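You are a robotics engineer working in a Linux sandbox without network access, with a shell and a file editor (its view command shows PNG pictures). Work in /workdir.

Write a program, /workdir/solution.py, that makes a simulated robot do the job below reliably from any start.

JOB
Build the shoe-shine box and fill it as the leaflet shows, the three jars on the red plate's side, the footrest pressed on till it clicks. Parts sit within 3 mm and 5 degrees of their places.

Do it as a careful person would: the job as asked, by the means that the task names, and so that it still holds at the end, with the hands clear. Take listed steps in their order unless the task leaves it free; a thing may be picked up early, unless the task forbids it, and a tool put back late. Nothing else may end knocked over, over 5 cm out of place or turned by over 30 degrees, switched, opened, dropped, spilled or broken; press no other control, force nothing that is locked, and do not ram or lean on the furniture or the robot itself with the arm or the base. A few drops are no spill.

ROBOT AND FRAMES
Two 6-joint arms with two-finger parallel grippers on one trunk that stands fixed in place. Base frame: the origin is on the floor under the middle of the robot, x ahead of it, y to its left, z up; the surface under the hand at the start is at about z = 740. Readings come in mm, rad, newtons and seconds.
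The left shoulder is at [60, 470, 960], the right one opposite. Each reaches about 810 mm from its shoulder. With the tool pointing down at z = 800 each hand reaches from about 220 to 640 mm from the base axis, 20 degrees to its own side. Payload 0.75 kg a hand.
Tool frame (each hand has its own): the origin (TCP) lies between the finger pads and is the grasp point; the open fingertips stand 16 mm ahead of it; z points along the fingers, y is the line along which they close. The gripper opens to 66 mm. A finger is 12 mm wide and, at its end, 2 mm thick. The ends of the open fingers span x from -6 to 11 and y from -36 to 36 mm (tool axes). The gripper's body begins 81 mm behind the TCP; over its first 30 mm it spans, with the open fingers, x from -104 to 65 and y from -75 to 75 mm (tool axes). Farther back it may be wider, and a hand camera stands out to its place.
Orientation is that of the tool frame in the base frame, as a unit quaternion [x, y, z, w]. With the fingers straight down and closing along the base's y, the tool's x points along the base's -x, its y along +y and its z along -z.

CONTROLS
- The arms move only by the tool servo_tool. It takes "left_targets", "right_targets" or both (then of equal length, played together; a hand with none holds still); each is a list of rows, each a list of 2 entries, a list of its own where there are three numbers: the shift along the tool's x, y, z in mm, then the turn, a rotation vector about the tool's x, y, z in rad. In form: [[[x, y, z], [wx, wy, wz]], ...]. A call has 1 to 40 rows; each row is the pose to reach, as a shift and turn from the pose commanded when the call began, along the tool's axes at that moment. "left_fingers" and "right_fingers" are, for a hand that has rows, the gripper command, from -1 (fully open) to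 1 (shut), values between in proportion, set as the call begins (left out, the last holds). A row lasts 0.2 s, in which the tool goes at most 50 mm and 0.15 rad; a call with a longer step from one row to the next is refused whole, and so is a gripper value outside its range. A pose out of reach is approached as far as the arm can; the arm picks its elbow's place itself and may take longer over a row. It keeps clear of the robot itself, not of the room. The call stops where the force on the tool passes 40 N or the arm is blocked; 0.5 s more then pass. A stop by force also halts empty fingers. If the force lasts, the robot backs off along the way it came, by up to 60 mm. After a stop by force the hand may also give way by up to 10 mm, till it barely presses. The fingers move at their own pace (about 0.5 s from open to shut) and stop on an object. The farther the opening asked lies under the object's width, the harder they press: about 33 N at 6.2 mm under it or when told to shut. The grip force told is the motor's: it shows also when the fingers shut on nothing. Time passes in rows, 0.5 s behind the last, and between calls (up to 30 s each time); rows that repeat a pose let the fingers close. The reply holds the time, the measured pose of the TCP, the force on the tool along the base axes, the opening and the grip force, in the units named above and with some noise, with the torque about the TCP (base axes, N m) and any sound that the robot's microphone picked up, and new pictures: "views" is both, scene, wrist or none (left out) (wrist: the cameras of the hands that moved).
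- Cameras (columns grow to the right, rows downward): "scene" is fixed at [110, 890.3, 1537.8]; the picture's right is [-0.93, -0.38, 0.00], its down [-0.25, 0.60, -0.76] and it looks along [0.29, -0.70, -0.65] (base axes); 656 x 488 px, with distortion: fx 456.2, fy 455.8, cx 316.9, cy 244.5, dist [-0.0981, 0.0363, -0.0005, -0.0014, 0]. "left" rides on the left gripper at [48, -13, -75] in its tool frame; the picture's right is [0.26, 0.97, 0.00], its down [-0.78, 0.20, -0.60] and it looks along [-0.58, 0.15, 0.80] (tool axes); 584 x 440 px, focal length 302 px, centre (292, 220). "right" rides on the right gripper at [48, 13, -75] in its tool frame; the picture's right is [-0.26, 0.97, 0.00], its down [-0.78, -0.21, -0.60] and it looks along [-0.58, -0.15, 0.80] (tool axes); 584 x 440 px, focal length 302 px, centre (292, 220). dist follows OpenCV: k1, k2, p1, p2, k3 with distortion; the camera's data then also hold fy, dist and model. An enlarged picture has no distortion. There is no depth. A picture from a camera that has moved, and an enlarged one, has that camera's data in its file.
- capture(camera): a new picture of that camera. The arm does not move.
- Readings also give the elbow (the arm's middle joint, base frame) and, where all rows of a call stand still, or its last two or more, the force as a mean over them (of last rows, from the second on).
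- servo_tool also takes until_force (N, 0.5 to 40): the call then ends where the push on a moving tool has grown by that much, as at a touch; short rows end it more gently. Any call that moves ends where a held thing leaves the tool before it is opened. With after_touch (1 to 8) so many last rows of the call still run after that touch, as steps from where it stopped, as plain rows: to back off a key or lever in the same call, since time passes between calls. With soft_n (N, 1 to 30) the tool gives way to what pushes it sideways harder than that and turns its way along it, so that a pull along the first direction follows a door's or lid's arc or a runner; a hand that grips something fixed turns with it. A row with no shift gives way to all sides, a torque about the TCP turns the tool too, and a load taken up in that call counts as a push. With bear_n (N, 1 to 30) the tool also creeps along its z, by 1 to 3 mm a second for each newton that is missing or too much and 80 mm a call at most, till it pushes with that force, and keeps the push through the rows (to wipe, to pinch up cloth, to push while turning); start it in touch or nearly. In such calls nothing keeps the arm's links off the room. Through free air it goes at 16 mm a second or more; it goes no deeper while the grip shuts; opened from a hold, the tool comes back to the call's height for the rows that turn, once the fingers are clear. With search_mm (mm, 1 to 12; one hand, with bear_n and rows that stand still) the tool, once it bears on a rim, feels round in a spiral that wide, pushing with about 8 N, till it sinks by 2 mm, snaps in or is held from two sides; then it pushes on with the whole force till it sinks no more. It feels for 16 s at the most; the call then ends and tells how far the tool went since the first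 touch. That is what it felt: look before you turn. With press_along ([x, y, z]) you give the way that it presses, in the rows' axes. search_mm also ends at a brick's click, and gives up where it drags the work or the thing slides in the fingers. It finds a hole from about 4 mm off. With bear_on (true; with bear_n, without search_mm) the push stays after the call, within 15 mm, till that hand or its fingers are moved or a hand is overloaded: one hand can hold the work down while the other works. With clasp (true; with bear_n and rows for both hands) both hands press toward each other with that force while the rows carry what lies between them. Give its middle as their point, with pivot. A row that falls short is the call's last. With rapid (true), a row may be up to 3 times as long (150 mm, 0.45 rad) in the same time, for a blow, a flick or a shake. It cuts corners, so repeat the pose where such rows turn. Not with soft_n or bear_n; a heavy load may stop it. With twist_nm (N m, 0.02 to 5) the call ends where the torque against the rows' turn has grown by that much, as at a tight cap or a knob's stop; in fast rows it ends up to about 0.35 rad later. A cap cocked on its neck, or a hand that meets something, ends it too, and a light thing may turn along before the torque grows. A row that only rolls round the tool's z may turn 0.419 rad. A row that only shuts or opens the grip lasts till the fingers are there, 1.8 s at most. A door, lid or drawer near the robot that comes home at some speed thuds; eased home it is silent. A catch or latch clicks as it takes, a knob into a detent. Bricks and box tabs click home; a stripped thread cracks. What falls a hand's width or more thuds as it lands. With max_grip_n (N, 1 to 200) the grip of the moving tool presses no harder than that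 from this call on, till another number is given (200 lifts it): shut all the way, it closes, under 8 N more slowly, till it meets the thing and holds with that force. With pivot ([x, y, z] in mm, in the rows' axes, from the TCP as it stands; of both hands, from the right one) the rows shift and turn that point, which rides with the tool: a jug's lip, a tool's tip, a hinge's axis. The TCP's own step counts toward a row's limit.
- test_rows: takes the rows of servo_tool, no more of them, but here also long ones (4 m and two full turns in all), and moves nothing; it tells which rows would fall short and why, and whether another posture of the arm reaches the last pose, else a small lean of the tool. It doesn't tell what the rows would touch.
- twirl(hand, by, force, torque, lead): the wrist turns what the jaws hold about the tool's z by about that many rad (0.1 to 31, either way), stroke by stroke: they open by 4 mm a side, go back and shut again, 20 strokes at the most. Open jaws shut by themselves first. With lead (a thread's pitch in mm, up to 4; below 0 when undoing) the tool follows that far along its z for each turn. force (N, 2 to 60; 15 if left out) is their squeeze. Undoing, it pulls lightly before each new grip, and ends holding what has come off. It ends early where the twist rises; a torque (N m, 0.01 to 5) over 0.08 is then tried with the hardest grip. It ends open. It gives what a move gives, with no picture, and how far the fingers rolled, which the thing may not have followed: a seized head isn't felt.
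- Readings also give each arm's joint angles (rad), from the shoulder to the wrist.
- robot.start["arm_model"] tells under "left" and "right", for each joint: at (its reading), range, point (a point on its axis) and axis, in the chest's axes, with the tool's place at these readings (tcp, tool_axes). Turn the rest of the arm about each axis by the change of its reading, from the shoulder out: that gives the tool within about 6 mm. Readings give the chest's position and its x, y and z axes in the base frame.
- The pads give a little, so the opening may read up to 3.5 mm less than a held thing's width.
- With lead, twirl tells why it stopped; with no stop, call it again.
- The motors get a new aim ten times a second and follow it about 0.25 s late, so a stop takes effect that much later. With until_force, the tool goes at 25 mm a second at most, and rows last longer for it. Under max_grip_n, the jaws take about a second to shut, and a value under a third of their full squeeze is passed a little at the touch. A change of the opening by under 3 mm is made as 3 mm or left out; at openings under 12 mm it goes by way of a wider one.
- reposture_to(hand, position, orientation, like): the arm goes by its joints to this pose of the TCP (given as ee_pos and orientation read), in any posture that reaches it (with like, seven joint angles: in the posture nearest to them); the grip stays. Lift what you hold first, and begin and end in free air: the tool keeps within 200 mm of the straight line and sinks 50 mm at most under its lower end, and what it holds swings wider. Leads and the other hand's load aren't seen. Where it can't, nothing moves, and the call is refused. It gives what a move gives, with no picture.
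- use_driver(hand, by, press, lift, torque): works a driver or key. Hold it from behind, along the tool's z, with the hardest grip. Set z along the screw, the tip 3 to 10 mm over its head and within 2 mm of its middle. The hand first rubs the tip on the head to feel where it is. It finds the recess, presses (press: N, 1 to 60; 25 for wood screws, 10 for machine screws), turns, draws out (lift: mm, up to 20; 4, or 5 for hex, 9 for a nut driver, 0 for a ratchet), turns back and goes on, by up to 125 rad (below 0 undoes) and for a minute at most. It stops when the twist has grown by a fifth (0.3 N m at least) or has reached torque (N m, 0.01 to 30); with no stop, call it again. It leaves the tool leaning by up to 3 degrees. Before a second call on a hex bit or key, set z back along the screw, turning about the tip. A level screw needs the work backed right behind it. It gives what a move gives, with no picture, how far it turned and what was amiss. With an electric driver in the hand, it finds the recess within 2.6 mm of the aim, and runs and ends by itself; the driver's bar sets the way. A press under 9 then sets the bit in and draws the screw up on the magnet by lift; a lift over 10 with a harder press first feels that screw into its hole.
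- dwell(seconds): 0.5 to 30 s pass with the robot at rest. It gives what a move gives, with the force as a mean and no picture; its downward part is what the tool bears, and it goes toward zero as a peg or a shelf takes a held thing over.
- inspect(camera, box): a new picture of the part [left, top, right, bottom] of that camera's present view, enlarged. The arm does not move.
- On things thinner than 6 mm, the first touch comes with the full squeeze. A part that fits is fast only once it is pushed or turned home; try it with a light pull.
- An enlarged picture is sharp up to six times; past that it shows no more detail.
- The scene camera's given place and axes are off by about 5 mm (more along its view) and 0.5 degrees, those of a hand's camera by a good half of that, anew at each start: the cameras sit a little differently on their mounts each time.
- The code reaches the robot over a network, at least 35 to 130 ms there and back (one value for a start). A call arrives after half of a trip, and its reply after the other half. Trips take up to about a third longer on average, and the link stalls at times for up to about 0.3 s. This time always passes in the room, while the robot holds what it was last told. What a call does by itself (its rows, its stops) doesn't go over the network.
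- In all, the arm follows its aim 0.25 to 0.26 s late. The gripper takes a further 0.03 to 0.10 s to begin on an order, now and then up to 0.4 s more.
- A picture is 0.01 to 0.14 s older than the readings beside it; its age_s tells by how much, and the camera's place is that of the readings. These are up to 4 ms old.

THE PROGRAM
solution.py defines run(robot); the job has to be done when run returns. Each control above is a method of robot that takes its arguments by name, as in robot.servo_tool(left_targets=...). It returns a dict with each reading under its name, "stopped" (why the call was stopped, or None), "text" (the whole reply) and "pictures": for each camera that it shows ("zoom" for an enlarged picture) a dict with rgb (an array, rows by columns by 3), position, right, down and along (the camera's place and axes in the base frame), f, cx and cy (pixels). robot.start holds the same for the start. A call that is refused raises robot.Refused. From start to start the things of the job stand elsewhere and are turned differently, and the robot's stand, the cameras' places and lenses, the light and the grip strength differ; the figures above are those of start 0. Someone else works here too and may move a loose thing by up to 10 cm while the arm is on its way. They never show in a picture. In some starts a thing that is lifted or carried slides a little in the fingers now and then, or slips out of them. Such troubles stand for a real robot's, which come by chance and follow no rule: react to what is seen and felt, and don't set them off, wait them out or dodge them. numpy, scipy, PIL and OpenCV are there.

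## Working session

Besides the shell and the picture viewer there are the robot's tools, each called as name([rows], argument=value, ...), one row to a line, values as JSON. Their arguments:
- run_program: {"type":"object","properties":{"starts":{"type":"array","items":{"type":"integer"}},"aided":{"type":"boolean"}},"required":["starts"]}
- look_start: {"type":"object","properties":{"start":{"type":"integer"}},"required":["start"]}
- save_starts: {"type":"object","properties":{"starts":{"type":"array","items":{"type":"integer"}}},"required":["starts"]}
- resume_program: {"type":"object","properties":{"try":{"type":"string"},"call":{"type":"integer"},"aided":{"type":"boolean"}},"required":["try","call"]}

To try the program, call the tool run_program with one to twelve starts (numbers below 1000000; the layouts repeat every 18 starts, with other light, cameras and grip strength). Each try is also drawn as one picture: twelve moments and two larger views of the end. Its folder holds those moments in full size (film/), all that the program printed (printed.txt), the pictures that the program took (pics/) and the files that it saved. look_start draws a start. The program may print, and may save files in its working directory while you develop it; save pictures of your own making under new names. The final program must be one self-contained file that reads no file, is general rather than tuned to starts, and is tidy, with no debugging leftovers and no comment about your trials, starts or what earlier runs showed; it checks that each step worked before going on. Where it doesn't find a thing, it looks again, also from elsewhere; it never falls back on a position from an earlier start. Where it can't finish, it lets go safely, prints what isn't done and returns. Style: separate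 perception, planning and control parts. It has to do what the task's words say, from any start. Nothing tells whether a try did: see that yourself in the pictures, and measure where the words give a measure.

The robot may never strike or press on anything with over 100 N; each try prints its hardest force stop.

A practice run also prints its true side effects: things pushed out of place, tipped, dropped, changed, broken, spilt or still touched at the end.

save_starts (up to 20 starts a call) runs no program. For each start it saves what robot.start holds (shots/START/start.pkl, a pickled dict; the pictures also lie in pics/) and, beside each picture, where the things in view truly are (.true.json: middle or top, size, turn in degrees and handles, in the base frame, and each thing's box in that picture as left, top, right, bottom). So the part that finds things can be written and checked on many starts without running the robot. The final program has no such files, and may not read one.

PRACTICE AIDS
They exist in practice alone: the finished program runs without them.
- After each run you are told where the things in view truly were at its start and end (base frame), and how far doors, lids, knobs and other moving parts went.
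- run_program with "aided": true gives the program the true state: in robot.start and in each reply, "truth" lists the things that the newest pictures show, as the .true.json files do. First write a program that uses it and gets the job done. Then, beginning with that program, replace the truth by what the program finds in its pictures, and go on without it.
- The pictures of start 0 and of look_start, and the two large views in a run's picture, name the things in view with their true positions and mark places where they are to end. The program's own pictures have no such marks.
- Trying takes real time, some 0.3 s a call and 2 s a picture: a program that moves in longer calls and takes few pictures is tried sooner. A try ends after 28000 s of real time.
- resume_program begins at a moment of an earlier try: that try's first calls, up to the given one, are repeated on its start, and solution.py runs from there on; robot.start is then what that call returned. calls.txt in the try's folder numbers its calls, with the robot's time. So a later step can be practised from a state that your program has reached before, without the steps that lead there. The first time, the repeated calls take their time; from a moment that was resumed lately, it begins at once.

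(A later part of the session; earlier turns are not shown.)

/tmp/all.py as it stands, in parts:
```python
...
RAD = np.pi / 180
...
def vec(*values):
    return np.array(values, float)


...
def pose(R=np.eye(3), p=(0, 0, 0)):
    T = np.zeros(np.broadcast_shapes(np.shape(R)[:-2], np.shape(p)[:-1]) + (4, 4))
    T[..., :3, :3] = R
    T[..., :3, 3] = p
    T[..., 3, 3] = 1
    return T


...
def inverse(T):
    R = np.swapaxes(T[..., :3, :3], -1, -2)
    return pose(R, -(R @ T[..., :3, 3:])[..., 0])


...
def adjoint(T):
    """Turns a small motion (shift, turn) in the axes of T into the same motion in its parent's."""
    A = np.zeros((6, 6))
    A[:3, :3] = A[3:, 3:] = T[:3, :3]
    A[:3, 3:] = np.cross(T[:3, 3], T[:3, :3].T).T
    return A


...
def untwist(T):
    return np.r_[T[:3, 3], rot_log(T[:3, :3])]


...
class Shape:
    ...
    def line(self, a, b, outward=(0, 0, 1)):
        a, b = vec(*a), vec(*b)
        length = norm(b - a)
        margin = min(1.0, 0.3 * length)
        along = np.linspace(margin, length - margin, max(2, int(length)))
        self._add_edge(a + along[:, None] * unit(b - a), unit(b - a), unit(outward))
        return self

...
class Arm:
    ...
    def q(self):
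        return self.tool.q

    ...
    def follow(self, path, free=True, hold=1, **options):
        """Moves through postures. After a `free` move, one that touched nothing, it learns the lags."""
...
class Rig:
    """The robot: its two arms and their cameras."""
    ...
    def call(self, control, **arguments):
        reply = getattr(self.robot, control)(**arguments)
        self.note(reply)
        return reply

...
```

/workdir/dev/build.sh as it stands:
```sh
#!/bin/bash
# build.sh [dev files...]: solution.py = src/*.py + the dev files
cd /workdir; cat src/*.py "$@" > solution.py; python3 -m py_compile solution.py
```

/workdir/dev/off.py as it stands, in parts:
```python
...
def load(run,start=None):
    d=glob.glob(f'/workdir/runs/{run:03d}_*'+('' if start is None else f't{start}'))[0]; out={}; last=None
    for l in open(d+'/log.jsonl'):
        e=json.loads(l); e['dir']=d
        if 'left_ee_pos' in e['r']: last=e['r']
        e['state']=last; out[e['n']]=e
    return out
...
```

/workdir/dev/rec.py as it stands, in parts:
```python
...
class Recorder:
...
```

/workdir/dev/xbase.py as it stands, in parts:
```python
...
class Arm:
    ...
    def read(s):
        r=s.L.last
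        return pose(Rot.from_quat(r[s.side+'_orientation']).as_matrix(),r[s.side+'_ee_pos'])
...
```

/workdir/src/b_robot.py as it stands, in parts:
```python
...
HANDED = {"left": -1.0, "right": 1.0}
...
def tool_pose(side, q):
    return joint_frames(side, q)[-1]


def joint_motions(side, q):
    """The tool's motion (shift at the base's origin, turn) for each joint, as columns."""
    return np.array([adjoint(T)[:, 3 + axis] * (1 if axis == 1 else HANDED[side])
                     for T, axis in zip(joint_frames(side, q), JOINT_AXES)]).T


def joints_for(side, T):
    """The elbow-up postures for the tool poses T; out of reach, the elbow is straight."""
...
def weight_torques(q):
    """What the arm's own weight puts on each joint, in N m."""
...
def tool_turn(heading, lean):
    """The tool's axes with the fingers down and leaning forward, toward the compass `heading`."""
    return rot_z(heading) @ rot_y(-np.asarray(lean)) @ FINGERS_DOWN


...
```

```bash
cd /workdir; cat > dev/j2.py <<'E'
exec(open('/workdir/dev/off.py').read())
O=pickle.load(open('runs/011_start12/out.pkl','rb'))
import itertools
for tag,g in itertools.groupby(O,lambda o:o[0]):
    g=list(g)
    if tag.startswith('pre'): continue
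    Q=np.array([joints_for('right',o[2]) for o in g]); A=np.array([o[1] for o in g])
    if tag=='rest': print(((A-Q)*1000).round(1)); continue
    j=int(tag[1]); print(tag,'lag',((A-Q)[0]*1000).round(1)); print('  q',' '.join('%.1f'%x for x in (Q[:,j]-Q[0,j])*1000)); print('  others range',(np.ptp(Q,axis=0)*1000).round(1))
E
python3 dev/j2.py; python3 - <<'E'
import json
L=[json.loads(l) for l in open('/workdir/runs/013_start100/log.jsonl')]
for e in L[49:53]:
    print(e['n'],e['call'],[[[round(x,4) for x in v] for v in r] for r in e['kw']['right_targets']],e['r']['t'],e['r']['right_joint angles'],e['r']['right_ee_pos'],[k for k in e['r'] if 'left' not in k and 'right_' not in k])
E
```

```text
[[  3.4  12.1   4.4   0.3 -10.1  -5.9]
 [  3.3  12.2   3.8   0.1  -9.7  -4. ]
 [  3.3  11.9   3.5   0.1  -9.1  -4. ]
 [  3.3  11.6   3.    0.1  -8.3  -4.1]
 [  3.3  11.5   2.9   0.2  -8.   -4.1]
 [  3.2  11.6   2.3   0.2  -7.6  -4.3]
 [  3.2  11.3   2.    0.2  -7.   -4.3]
 [  2.9  11.2   1.8   0.3  -6.8  -4.7]]
j0 lag [-2.2  9.5  4.4  1.3 -3.9  0.2]
  q 0.0 -0.0 -0.2 -0.0 -1.6 -2.3 -2.5 -2.7 -3.7 -4.1 -4.1 -3.8 -4.4 -4.6 -5.5 -5.7 -5.9 -6.0 -6.2 -6.3 -6.4 -6.3 -7.1 -7.2 -6.6 -6.9 -8.1 -8.8
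  others range [8.8 3.8 8.9 4.1 8.  4.3]
j0 lag [ 1.   5.3 -2.7  2.2  0.2 -3.3]
  q 0.0 0.1 0.7 0.8 1.9 1.9 2.2 3.0 3.0 4.2 4.4 4.1 3.5 4.2 4.4 4.6 5.6 5.7 6.5 6.6 7.6 7.9 8.1 8.6 8.7 8.7 8.7 9.6
  others range [9.6 3.1 5.6 3.2 5.8 6.4]
j1 lag [ -1.3 -29.2  -1.7   4.2  -3.1  -6.2]
  q 0.0 -0.1 -2.0 -2.1 -2.2 -2.1 -3.6 -4.0 -3.8 -4.8 -4.6 -4.1 -5.2 -5.7 -6.4 -6.3 -8.2 -9.4 -8.2 -9.4 -9.3 -9.5 -9.4 -10.3 -10.3 -11.8 -10.2 -11.5
  others range [ 3.3 11.8 12.  10.7  7.2 10.5]
j1 lag [ 1.8 10.1  6.1 -5.5 -4.   3.9]
  q 0.0 -0.2 2.9 3.0 3.0 3.2 3.5 3.3 4.6 4.6 4.7 6.2 6.4 6.0 5.9 5.7 5.0 7.4 7.5 7.3 8.1 8.8 8.9 8.8 8.9 9.3 11.2 11.4
  others range [ 1.6 11.5  6.6  3.9  8.9  3.4]
j2 lag [ 0.8  9.2 -4.6 -1.6 -2.5  1.3]
  q 0.0 -1.1 -3.0 -1.1 -2.4 -4.4 -5.2 -6.1 -7.0 -7.4 -7.8 -7.8 -5.6 -5.6 -7.2 -7.6 -7.6 -8.1 -8.5 -8.5 -8.9 -9.3 -9.6 -10.2 -10.6 -12.2 -9.8 -8.3
  others range [ 1.4  4.8 12.2  3.9  8.6  4.3]
j2 lag [ 2.5  5.4  0.  -3.7  1.2  2.9]
  q 0.0 0.0 2.9 2.1 2.2 3.2 4.3 2.9 3.1 4.0 4.2 6.0 7.0 7.9 8.8 7.0 8.0 8.7 9.6 9.9 10.8 9.1 9.1 10.0 10.1 10.1 10.7 11.0
  others range [ 2.1  2.8 11.   3.   4.2  2.3]
j4 lag [ 1.1  2.9  1.8 -0.1 -7.   1.9]
  q 0.0 0.3 -3.5 -3.8 -3.6 -3.5 -3.5 -3.6 -3.2 -3.8 -3.2 -0.2 -2.5 -1.6 -6.9 -7.0 -7.0 -7.0 -7.3 -7.0 -6.8 -6.3 -8.7 -8.5 -8.8 -8.6 -9.0 -8.9
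  others range [1.2 3.5 5.3 3.  9.3 2.7]
j4 lag [ 0.6 -0.   5.3  0.9 -0.8  0.5]
  q 0.0 -0.6 -1.0 -1.7 -1.9 -2.1 -2.7 -3.1 -3.3 1.5 1.1 0.6 0.6 0.2 0.1 0.5 1.5 0.6 0.0 4.8 4.8 4.8 4.7 4.3 3.7 3.1 5.3 5.3
  others range [1.2 2.8 6.5 2.6 8.6 2.3]
49 servo_tool [[[0.5936, -1.2085, 17.7567], [0.0021, 0.0051, -0.0021]], [[0.7012, -0.6599, 32.7224], [-0.0004, 0.0015, -0.0009]], [[1.2514, -0.6278, 42.6965], [-0.0003, 0.0015, -0.0009]], [[1.2514, -0.6278, 42.6965], [-0.0003, 0.0015, -0.0009]]] 67.1 [0.623, 0.532, 0.0, 1.309, 0.04, 1.269, -0.965] [460.7, -172.7, 908.3] ['stopped', 't', "right joints allow a turn about the tool's z of", 'chest position', 'chest axes', 'pics']
50 servo_tool [[[-0.0413, 0.6079, 3.239], [-0.0068, 0.0017, 0.009]]] 67.9 [0.623, 0.534, 0.0, 1.319, 0.04, 1.258, -0.965] [460.0, -173.0, 904.6] ['stopped', 't', "right joints allow a turn about the tool's z of", 'chest position', 'chest axes', 'pics']
51 servo_tool [[[-0.4295, 0.14, -0.0005], [-0.0007, -0.0021, 0.0029]]] 68.7 [0.623, 0.539, 0.0, 1.319, 0.049, 1.258, -0.962] [458.7, -171.9, 902.3] ['stopped', 't', "right joints allow a turn about the tool's z of", 'chest position', 'chest axes', 'pics']
52 servo_tool [[[-1.035, -2.7123, -21.9664], [0.0413, -0.0189, -0.0039]]] 69.6 [0.623, 0.531, 0.0, 1.323, 0.042, 1.257, -0.96] [459.3, -173.2, 905.2] ['stopped', 't', "right joints allow a turn about the tool's z of", 'chest position', 'chest axes', 'pics']
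```

```bash
cd /workdir; cat > dev/j2.py <<'E'
exec(open('/workdir/dev/off.py').read())
O=pickle.load(open('runs/011_start12/out.pkl','rb'))
Q=np.array([joints_for('right',o[2]) for o in O]); A=np.array([o[1] for o in O]); F=np.array([o[3] for o in O]); M=np.array([o[4] for o in O])
im=np.full((900,1250,3),255,np.uint8)
for j in range(6):
    y0=75+150*j; k=[3,1.4,2,3,3,3][j]
    cv2.line(im,(0,y0),(1249,y0),(200,200,200))
    tau=np.array([(adjoint(inverse(pose(p=o[2][:3,3])))@joint_motions('right',q))[:,j]@np.r_[f/1000,m] for o,q,f,m in zip(O,Q,F,M)])
    for Y,c in (((A[:,j]-A[0,j])*1000*k,(200,0,0)),((Q[:,j]-A[0,j])*1000*k,(0,0,200)),(tau*[100,10,20,100,100,200][j],(0,160,0))):
        cv2.polylines(im,[np.c_[np.arange(len(Y))*5+5,y0-Y].astype(np.int32)],False,c,1,cv2.LINE_AA)
cv2.imwrite('dev/v/a.png',im)
E
python3 dev/j2.py
```

```text
(no output)
```

View /workdir/dev/v/a.png

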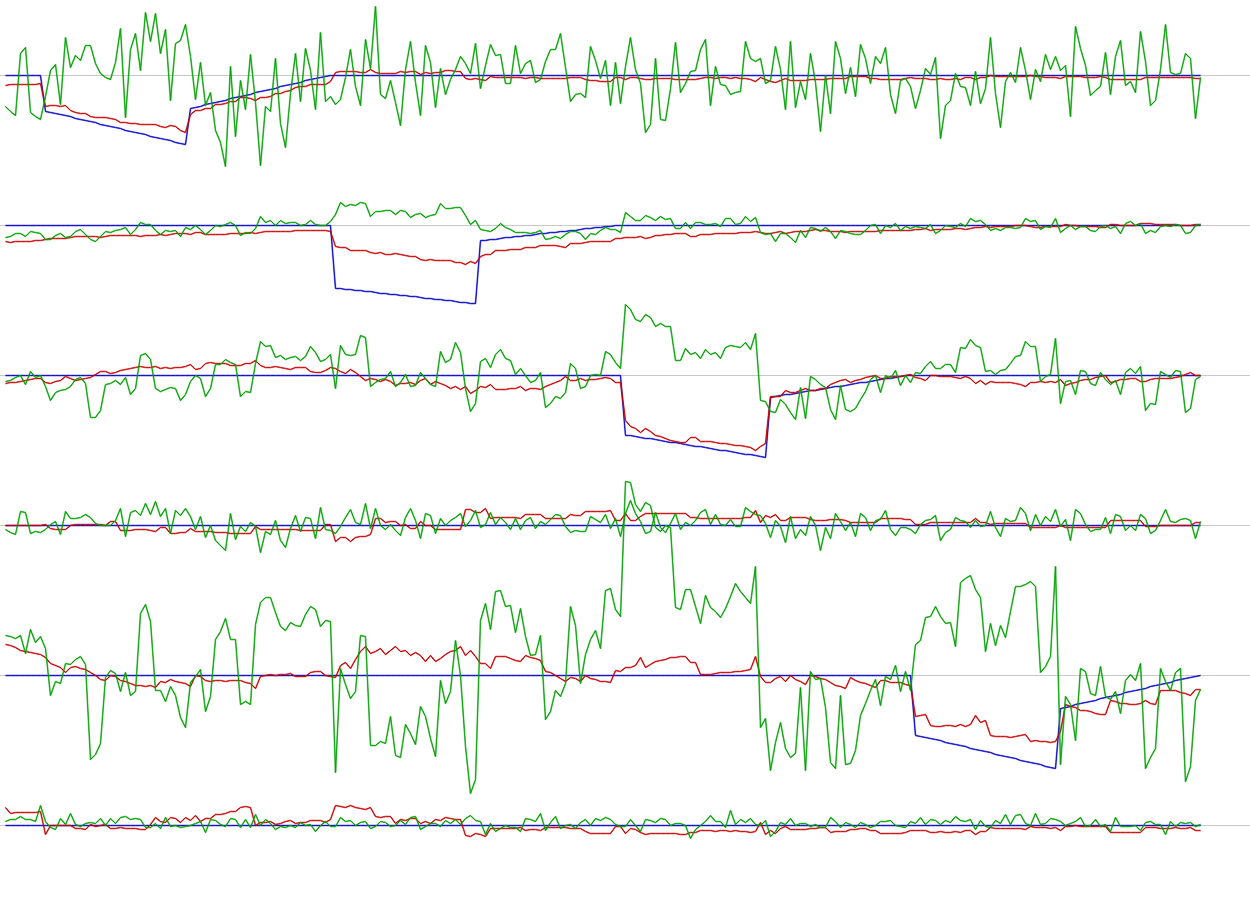

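```bash
cd /workdir; cat > dev/j3.py <<'E'
exec(open('/workdir/dev/off.py').read())
R=[];Q=[];H=[];big=[];C=[]
for f in sorted(glob.glob('runs/013_*/aims.jsonl')):
  for l in open(f):
    d=json.loads(l); q0,a0,q,a,h=[np.array(d[k]) for k in('q0','a0','q','a','h')]
    R.append((a-q)*1000); Q.append(q); H.append(h); big.append(np.r_[np.abs(q-q0)>.03]); C.append((d['side'],q0,a0,a))
R,Q,H,big=map(np.array,(R,Q,H,big))
k=big.all(1); print(k.sum())
g=weight_torques(Q); E=np.zeros_like(R)
for j in range(6):
    A=np.c_[np.ones(len(R)),H[:,j],g[:,j],g[:,j]*H[:,j]]; c=np.linalg.lstsq(A[k],R[k,j],rcond=None)[0]; E[:,j]=R[:,j]-A@c; print(j,c,E[k,j].std())
print(np.corrcoef(E[k].T))
X=np.array([adjoint(inverse(tool_pose(c[0],q)))@joint_motions(c[0],q)@e/1000 for c,q,e in zip(C,Q,E)]); X[:,3:]*=1000
print('cart sd',X[k].std(0)); print(np.corrcoef(X[k].T))
D=np.array([(q-c[1])*1000 for c,q in zip(C,Q)]); sm=np.abs(D).max(1)<25
im=np.full((660,1250,3),255,np.uint8)
for j in range(6):
    h=np.histogram(np.abs(D[sm,j]),np.arange(0,20.01,.2))[0]
    for i,v in enumerate(h): cv2.rectangle(im,(i*6,110*j+105),(i*6+5,110*j+105-min(100,v*4)),(0,0,0),-1)
    h=np.histogram(R[sm,j],np.arange(-20,20.01,.4))[0]
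    for i,v in enumerate(h): cv2.rectangle(im,(640+i*6,110*j+105),(640+i*6+5,110*j+105-min(100,v*2)),(200,0,0),-1)
for x in range(0,21,5): cv2.line(im,(x*30,0),(x*30,659),(0,0,255)); cv2.line(im,(640+x*30,0),(640+x*30,659),(0,0,255))
cv2.imwrite('dev/v/a.png',im)
E
python3 dev/j3.py
```

```text
271
0 [-0.53  3.2   0.    0.  ] 3.499141428475913
1 [-3.58  9.23 -2.93  1.51] 4.326975736232863
2 [-14.32  -8.04   2.59   4.48] 6.8726291810090405
3 [  0.66   2.24 -15.83   5.72] 2.561583725589613
4 [-0.79  3.55 -8.52  3.01] 4.873529041271456
5 [0.15 3.92 0.   0.  ] 4.510287766668464
[[ 1.   -0.02  0.   -0.42  0.05  0.8 ]
 [-0.02  1.   -0.77  0.02  0.36 -0.01]
 [ 0.   -0.77  1.   -0.02 -0.77  0.07]
 [-0.42  0.02 -0.02  1.   -0.01 -0.51]
 [ 0.05  0.36 -0.77 -0.01  1.   -0.05]
 [ 0.8  -0.01  0.07 -0.51 -0.05  1.  ]]
cart sd [1.18 1.16 1.23 2.27 2.46 2.34]
[[ 1.    0.08  0.01  0.01  0.05 -0.03]
 [ 0.08  1.   -0.01 -0.1   0.09 -0.03]
 [ 0.01 -0.01  1.   -0.03  0.23  0.07]
 [ 0.01 -0.1  -0.03  1.   -0.03 -0.07]
 [ 0.05  0.09  0.23 -0.03  1.   -0.04]
 [-0.03 -0.03  0.07 -0.07 -0.04  1.  ]]
```

View /workdir/dev/v/a.png

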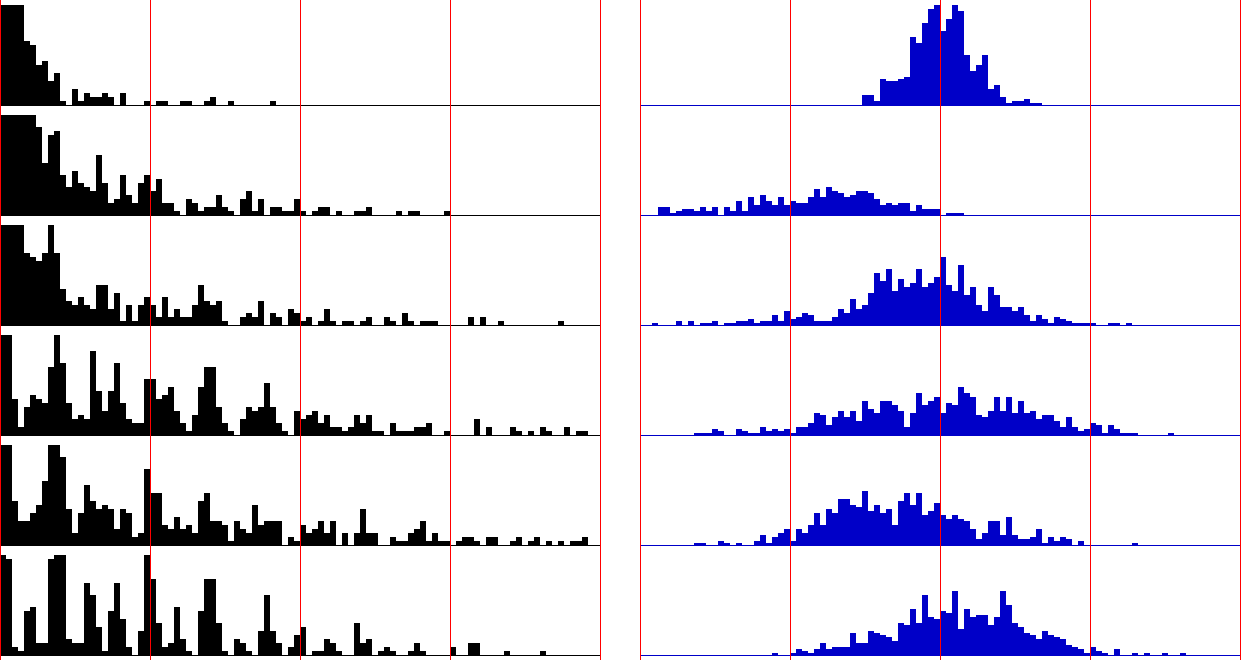

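```bash
cd /workdir; cat > dev/j4.py <<'E'
exec(open('/workdir/dev/off.py').read())
rows=[]
for f in sorted(glob.glob('runs/013_*/aims.jsonl')):
  T={e['n']:e['r'].get('t') for e in map(json.loads,open(f.replace('aims','log')))}
  for l in open(f):
    d=json.loads(l); q0,a0,q,a,h=[np.array(d[k]) for k in('q0','a0','q','a','h')]
    g=weight_torques(q); lag=1e-3*(vec(0,-3.8-3*g[1],-6.5,0,-.9,0)+h*vec(2.5,10.8+1.3*g[1],6.5,2.4,3.4,2.5))
    W=tool_pose(d['side'],q); x=adjoint(inverse(pose(p=W[:3,3])))@joint_motions(d['side'],q)@(a-q-lag); x[3:]*=1000
    rows.append((f,d['side'],d['n'],T[d['n']],x,np.abs(q-q0).max()>.06,(np.abs(q-q0)>.015).all()))
for f in (rows[0][0],rows[200][0]):
  for r in rows:
    if r[0]==f and r[1]=='right' and r[2]<76: print(r[2],r[3],'B' if r[5] else ' ',r[4].round(1))
P=[(a[4],b[4]) for a,b in zip(rows,rows[1:]) if a[0]==b[0] and a[1]==b[1] and a[6] and b[6]]
A,B=map(np.array,zip(*P)); print(len(A),[round(np.corrcoef(A[:,j],B[:,j])[0,1],2) for j in range(6)])
for lo,hi in((0,15),(15,35),(35,70),(70,110)): print(lo,np.std([r[4] for r in rows if r[6] and lo<=r[2]<hi],axis=0))
E
python3 dev/j4.py
```

```text
2 2.7 B [-0.2  1.7 -3.8 -2.4  2.8 -3.2]
19 24.7 B [-0.9 -1.1 -3.2  4.3  0.1 -2.8]
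21 26.9 B [ 0.1 -4.6 -1.8 -5.4  5.2 -6. ]
23 28.9 B [-0.  -1.8 -2.4 -0.1 -2.3  3.1]
25 31.1 B [ 3.4 -0.2 -0.4 -2.6  1.5  0.1]
27 33.1 B [-1.9 -1.1 -0.  -1.2 -0.4  2.4]
29 35.3 B [-1.  -2.6  0.9 -3.4  1.7 -0.6]
31 38.2 B [-0.1  1.2 -3.1 -0.3  3.6 -0.2]
33 43.0 B [-0.8  0.2 -1.3 -4.3  3.5 -3.2]
35 45.6 B [-1.1 -2.9 -0.2  0.1  7.4  0.6]
48 65.7 B [ 0.6  0.8 -2.6 -2.9 -0.2  6.1]
49 67.1 B [-0.3  0.3 -2.3  1.3  0.   0. ]
50 67.9   [-0.2  0.9 -1.8  0.2  6.2 -3.4]
51 68.7   [ 0.9  0.1  0.6 -1.5 -2.1 -1.1]
52 69.6   [ 1.1  0.9 -0.9 -0.8  1.2 -0.8]
53 70.5   [ 1.   1.  -1.  -0.6  1.8 -1. ]
54 71.5   [ 0.4 -0.3  1.  -0.8 -1.5 -3.9]
55 75.1 B [ 2.4 -0.2  0.8  2.2  1.9 -6. ]
68 93.0 B [-1.5  0.2  0.5  1.2  3.6  1.9]
69 94.5 B [-0.8 -0.4  0.2  0.3  5.9  2.7]
70 95.3   [ 0.2 -0.1  1.6  3.3  0.3 -2.1]
71 96.1   [ 1.  -0.1 -1.3  0.7 -1.1  0.3]
72 96.9   [ 0.5 -0.3 -0.3  1.  -1.   1.5]
73 97.8   [ 0.5  0.2  0.7  2.8 -0.3 -5.6]
74 98.6   [ 0.3  1.1  1.5  8.5 -1.3 -1.2]
75 99.4   [ 1.   0.1  0.3  2.9 -0.4 -7.9]
2 3.5 B [-2.7 -1.3  2.3 -4.2  5.3 -3.3]
19 25.4 B [ 1.2  1.3 -1.1 -0.5  1.5 -2.1]
21 27.6 B [-1.1 -1.6 -2.4 -4.3  7.3 -2.7]
23 29.6 B [-0.4  0.1  2.2  3.3 -2.6  1.7]
25 31.7 B [-1.9 -1.8 -0.2 -2.1  2.2 -1.7]
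27 33.7 B [ 0.6  1.6  0.5  0.2 -3.8 -0.2]
29 36.1 B [-0.   1.4 -0.2  2.6  0.6 -4.3]
31 38.9 B [-1.7 -1.2 -1.1  0.7  7.5 -1.8]
33 43.4 B [-0.9  0.1 -1.5 -1.7  1.  -5.5]
35 46.0 B [-1.4 -0.3 -1.1 -1.2  2.5  2.7]
48 63.9 B [ 0.6 -0.1  0.1  2.1 -6.3  2.3]
49 65.3 B [-0.2 -0.4 -0.8 -5.1  0.4  2.1]
50 66.1   [ 0.  -0.4  0.1 -4.5 -0.1  0.5]
51 67.0   [ 0.5 -0.1  0.8  2.1 -2.4 -6.5]
52 67.8   [-0.4  0.6 -1.1 -5.2  5.   5.7]
53 68.6   [-0.6  0.6 -1.6 -4.5  5.9  4.6]
54 69.4   [ 0.1  0.4 -1.  -2.9  1.5  0.7]
55 70.2   [-0.   0.6 -1.2 -2.1  2.8  0.5]
56 71.0   [ 0.6  0.2 -1.2 -2.9  0.1 -1.7]
57 71.9   [ 1.   0.2  1.6 -0.4 -5.3 -0.9]
58 72.9   [-0.9  0.3 -1.5 -2.8  5.   4.1]
59 75.9 B [-0.7  1.8 -1.8 -0.9  6.5  1.4]
72 95.9 B [ 0.8  0.5  0.3  3.6 -0.3 -0.6]
73 97.3 B [-1.7 -0.4 -1.8 -2.   6.3  0.1]
74 98.2   [-0.8  0.6  0.   3.  -0.6  0.7]
75 99.0   [-0.9  0.5 -0.5 -1.5  2.   1.7]
102 [np.float64(0.11), np.float64(0.21), np.float64(0.17), np.float64(-0.24), np.float64(-0.29), np.float64(-0.22)]
0 [1.01 1.06 1.48 2.45 2.89 2.63]
15 [1.21 1.28 1.23 3.45 3.56 2.82]
35 [1.43 1.09 1.16 2.26 3.83 2.7 ]
70 [1.2  1.09 1.29 2.56 3.39 2.79]
```

```bash
cd /workdir; cat > dev/x2.py <<'E'
def run(robot):
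    rig=Rig(Recorder(robot)); L,R=rig.arms; out=[]
    Q={a.side:joints_for(a.side,pose(tool_turn(0,15*RAD),(420,-HANDED[a.side]*330,1020))) for a in rig.arms}
    for a in rig.arms: a.follow(np.linspace(a.q,Q[a.side],3)[1:])
    d=vec(2,2,-3,4,4,4)*1e-3
    def both(qs,tag,hold=0):
        kw={}
        for a in rig.arms:
            st=[untwist(T) for T in inverse(tool_pose(a.side,a.aim))@tool_pose(a.side,Q[a.side]+np.array(qs+qs[-1:]*hold))]
            kw[a.side+'_targets']=[[x[:3].tolist(),x[3:].tolist()] for x in st]; a.aim=Q[a.side]+qs[-1]
        r=rig.call('servo_tool',**kw); out.append((tag,r['t'],[(a.aim.copy(),a.q.copy()) for a in rig.arms]))
    at=0*d
    for tag,s,n,hold in (('a',.5,30,0),('b',.5,30,0),('c',.125,30,0),('d',2,20,0),('e',.5,20,6),('f',.125,20,6),('g',0,20,3)):
        both(list(np.linspace(at,-25*d,8)[1:]),'x'); both(list(np.linspace(-25*d,0*d,4)[1:]),tag,1); at=0*d
        for k in range(n): at=at+s*d; both([at],tag,hold)
    pickle.dump(out,open('out.pkl','wb'))
E
dev/build.sh dev/rec.py dev/x2.py
```

```text
(no output)
```

run_program(starts=[100])

```text
start 100: the program ran to its end; ended at 230 s after 188 calls; force stops 0; side effects: none; picture: runs/014_start100/film.png
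truly, at the start (base frame, mm): box floor middle [501.0, -3.0, 750.0], turned -88.0 degrees; long green panel middle [435.0, 389.0, 769.0], turned -6.0 degrees; short green panel middle [426.0, 309.0, 769.0], turned -6.0 degrees; slotted divider middle [418.0, 230.0, 769.0], turned -6.0 degrees; brown rail middle [289.0, 135.0, 746.0], turned -169.0 degrees; long green panel middle [431.0, 349.0, 769.0], turned -6.0 degrees; short green panel middle [422.0, 270.0, 769.0], turned -6.0 degrees; slotted divider middle [414.0, 190.0, 769.0], turned -6.0 degrees; brown rail middle [274.0, -94.0, 746.0], turned -1.0 degrees; handle board middle [439.0, 429.0, 813.0], turned -6.0 degrees; corner post middle [732.0, -472.0, 775.0], turned 27.0 degrees; corner post middle [505.0, -206.0, 775.0], turned 84.0 degrees; corner post middle [350.0, -27.0, 775.0], turned 160.0 degrees; corner post middle [337.0, -139.0, 775.0], turned 103.0 degrees; black cream jar middle [554.0, -504.0, 771.0], turned 50.0 degrees; brown cream jar middle [517.0, -421.0, 771.0], turned 73.0 degrees
truly, at the end (base frame, mm): box floor middle [501.0, -3.0, 750.0], turned -88.0 degrees; long green panel middle [435.0, 389.0, 769.0], turned -6.0 degrees; short green panel middle [426.0, 309.0, 769.0], turned -6.0 degrees; slotted divider middle [418.0, 230.0, 769.0], turned -6.0 degrees; brown rail middle [289.0, 135.0, 746.0], turned -169.0 degrees; long green panel middle [431.0, 349.0, 769.0], turned -6.0 degrees; short green panel middle [422.0, 270.0, 769.0], turned -6.0 degrees; slotted divider middle [414.0, 190.0, 769.0], turned -6.0 degrees; brown rail middle [274.0, -94.0, 746.0], turned -1.0 degrees; handle board middle [439.0, 429.0, 813.0], turned -6.0 degrees; corner post middle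 [732.0, -472.0, 775.0], turned 27.0 degrees; corner post middle [505.0, -206.0, 775.0], turned 84.0 degrees; corner post middle [350.0, -27.0, 775.0], turned 160.0 degrees; corner post middle [337.0, -139.0, 775.0], turned 103.0 degrees; black cream jar middle [554.0, -504.0, 771.0], turned 50.0 degrees; brown cream jar middle [517.0, -421.0, 771.0], turned 73.0 degrees
```

```bash
cd /workdir && ls -la . src dev runs && cat dev/x2.py
```

```text
.:
total 88
drwxr-xr-x  9 agent agent  4096 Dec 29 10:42 .
drwxr-xr-x 22 root  root   4096 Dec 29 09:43 ..
drwxr-xr-x  2 agent agent  4096 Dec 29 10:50 __pycache__
drwxr-xr-x  3 agent agent  4096 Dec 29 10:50 dev
drwxr-xr-x  2 agent agent  4096 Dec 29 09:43 pics
drwxr-xr-x 32 agent agent  4096 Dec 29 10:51 runs
drwxr-xr-x 20 agent agent  4096 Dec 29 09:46 shots
-rw-r--r--  1 agent agent 48275 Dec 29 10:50 solution.py
drwxr-xr-x  2 agent agent  4096 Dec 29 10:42 src
drwxr-xr-x  3 agent agent  4096 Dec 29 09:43 start0

dev:
total 232
drwxr-xr-x 3 agent agent  4096 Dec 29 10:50 .
drwxr-xr-x 9 agent agent  4096 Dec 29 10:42 ..
-rwxr-xr-x 1 agent agent   158 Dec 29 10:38 build.sh
-rw-r--r-- 1 agent agent   627 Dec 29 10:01 c1.py
-rw-r--r-- 1 agent agent  1466 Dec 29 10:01 c2.py
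-rw-r--r-- 1 agent agent  1494 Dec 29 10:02 c3.py
-rw-r--r-- 1 agent agent  1518 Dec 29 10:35 c4.py
-rw-r--r-- 1 agent agent 47021 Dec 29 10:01 cal6.pkl
-rw-r--r-- 1 agent agent   774 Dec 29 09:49 e1.py
-rw-r--r-- 1 agent agent  1301 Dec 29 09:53 e2.py
-rw-r--r-- 1 agent agent  1051 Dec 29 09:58 e3.py
-rw-r--r-- 1 agent agent  1893 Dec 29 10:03 e4.py
-rw-r--r-- 1 agent agent   429 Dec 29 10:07 e5.py
-rw-r--r-- 1 agent agent   886 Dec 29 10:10 e6.py
-rw-r--r-- 1 agent agent   759 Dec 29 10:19 e7.py
-rw-r--r-- 1 agent agent  1747 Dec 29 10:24 e8.py
-rw-r--r-- 1 agent agent  6683 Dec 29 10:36 fit0.py
-rw-r--r-- 1 agent agent  2714 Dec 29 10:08 g1.pkl
-rw-r--r-- 1 agent agent  1525 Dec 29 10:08 g1.py
-rw-r--r-- 1 agent agent  1376 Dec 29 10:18 g10.py
-rw-r--r-- 1 agent agent  2616 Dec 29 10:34 g11.py
-rw-r--r-- 1 agent agent   963 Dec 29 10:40 g12.py
-rw-r--r-- 1 agent agent  1701 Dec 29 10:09 g2.py
-rw-r--r-- 1 agent agent  2335 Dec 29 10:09 g3.py
-rw-r--r-- 1 agent agent   388 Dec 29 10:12 g4.py
-rw-r--r-- 1 agent agent  1889 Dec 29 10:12 g5.py
-rw-r--r-- 1 agent agent  1177 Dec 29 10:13 g6.py
-rw-r--r-- 1 agent agent   575 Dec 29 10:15 g7.py
-rw-r--r-- 1 agent agent   978 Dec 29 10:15 g8.py
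-rw-r--r-- 1 agent agent  1428 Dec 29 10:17 g9.py
-rw-r--r-- 1 agent agent  9573 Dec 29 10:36 geo0.py
-rw-r--r-- 1 agent agent   493 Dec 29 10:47 j1.py
-rw-r--r-- 1 agent agent   775 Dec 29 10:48 j2.py
-rw-r--r-- 1 agent agent  1429 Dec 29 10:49 j3.py
-rw-r--r-- 1 agent agent  1075 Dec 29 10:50 j4.py
-rw-r--r-- 1 agent agent  1184 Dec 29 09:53 mont.py
-rw-r--r-- 1 agent agent  1748 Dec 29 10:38 off.py
-rw-r--r-- 1 agent agent  1423 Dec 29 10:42 rec.py
-rw-r--r-- 1 agent agent  1629 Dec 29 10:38 t1.py
drwxr-xr-x 2 agent agent  4096 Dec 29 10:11 v
-rw-r--r-- 1 agent agent  1652 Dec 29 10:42 x1.py
-rw-r--r-- 1 agent agent  1025 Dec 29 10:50 x2.py
-rw-r--r-- 1 agent agent  4492 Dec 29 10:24 xbase.py

runs:
total 128
drwxr-xr-x 32 agent agent 4096 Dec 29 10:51 .
drwxr-xr-x  9 agent agent 4096 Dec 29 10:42 ..
drwxr-xr-x  3 agent agent 4096 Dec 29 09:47 002_start1
drwxr-xr-x  4 agent agent 4096 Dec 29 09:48 003_start15
drwxr-xr-x  4 agent agent 4096 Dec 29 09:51 004_start0
drwxr-xr-x  4 agent agent 4096 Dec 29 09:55 005_start12
drwxr-xr-x  4 agent agent 4096 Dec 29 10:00 006_start17
drwxr-xr-x  4 agent agent 4096 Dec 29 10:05 007_start17
drwxr-xr-x  4 agent agent 4096 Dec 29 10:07 008_start17
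drwxr-xr-x  4 agent agent 4096 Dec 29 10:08 009_start17
drwxr-xr-x  4 agent agent 4096 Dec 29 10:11 010_start12
drwxr-xr-x  4 agent agent 4096 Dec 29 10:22 011_start12
drwxr-xr-x  4 agent agent 4096 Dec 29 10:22 011_start17
drwxr-xr-x  4 agent agent 4096 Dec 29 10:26 012_start12
drwxr-xr-x  4 agent agent 4096 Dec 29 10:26 012_start17
drwxr-xr-x  4 agent agent 4096 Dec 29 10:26 012_start3
drwxr-xr-x  4 agent agent 4096 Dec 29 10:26 012_start5
drwxr-xr-x  4 agent agent 4096 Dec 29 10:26 012_start7
drwxr-xr-x  4 agent agent 4096 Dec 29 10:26 012_start9
drwxr-xr-x  4 agent agent 4096 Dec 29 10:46 013_start100
drwxr-xr-x  4 agent agent 4096 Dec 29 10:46 013_start101
drwxr-xr-x  4 agent agent 4096 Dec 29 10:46 013_start102
drwxr-xr-x  4 agent agent 4096 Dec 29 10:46 013_start103
drwxr-xr-x  4 agent agent 4096 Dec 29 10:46 013_start104
drwxr-xr-x  4 agent agent 4096 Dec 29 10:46 013_start105
drwxr-xr-x  4 agent agent 4096 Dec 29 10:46 013_start106
drwxr-xr-x  4 agent agent 4096 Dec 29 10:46 013_start107
drwxr-xr-x  4 agent agent 4096 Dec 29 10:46 013_start108
drwxr-xr-x  4 agent agent 4096 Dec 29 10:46 013_start109
drwxr-xr-x  4 agent agent 4096 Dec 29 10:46 013_start110
drwxr-xr-x  4 agent agent 4096 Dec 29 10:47 013_start111
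drwxr-xr-x  4 agent agent 4096 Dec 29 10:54 014_start100

src:
total 60
drwxr-xr-x 2 agent agent  4096 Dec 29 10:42 .
drwxr-xr-x 9 agent agent  4096 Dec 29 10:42 ..
-rw-r--r-- 1 agent agent 11337 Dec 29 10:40 a_geometry.py
-rw-r--r-- 1 agent agent  6917 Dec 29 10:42 b_robot.py
-rw-r--r-- 1 agent agent  5199 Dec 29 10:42 c_parts.py
-rw-r--r-- 1 agent agent  3217 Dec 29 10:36 d_belief.py
-rw-r--r-- 1 agent agent 11293 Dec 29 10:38 e_vision.py
-rw-r--r-- 1 agent agent  7864 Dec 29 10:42 j_control.py
def run(robot):
    rig=Rig(Recorder(robot)); L,R=rig.arms; out=[]
    Q={a.side:joints_for(a.side,pose(tool_turn(0,15*RAD),(420,-HANDED[a.side]*330,1020))) for a in rig.arms}
    for a in rig.arms: a.follow(np.linspace(a.q,Q[a.side],3)[1:])
    d=vec(2,2,-3,4,4,4)*1e-3
    def both(qs,tag,hold=0):
        kw={}
        for a in rig.arms:
            st=[untwist(T) for T in inverse(tool_pose(a.side,a.aim))@tool_pose(a.side,Q[a.side]+np.array(qs+qs[-1:]*hold))]
            kw[a.side+'_targets']=[[x[:3].tolist(),x[3:].tolist()] for x in st]; a.aim=Q[a.side]+qs[-1]
        r=rig.call('servo_tool',**kw); out.append((tag,r['t'],[(a.aim.copy(),a.q.copy()) for a in rig.arms]))
    at=0*d
    for tag,s,n,hold in (('a',.5,30,0),('b',.5,30,0),('c',.125,30,0),('d',2,20,0),('e',.5,20,6),('f',.125,20,6),('g',0,20,3)):
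        both(list(np.linspace(at,-25*d,8)[1:]),'x'); both(list(np.linspace(-25*d,0*d,4)[1:]),tag,1); at=0*d
        for k in range(n): at=at+s*d; both([at],tag,hold)
    pickle.dump(out,open('out.pkl','wb'))
```

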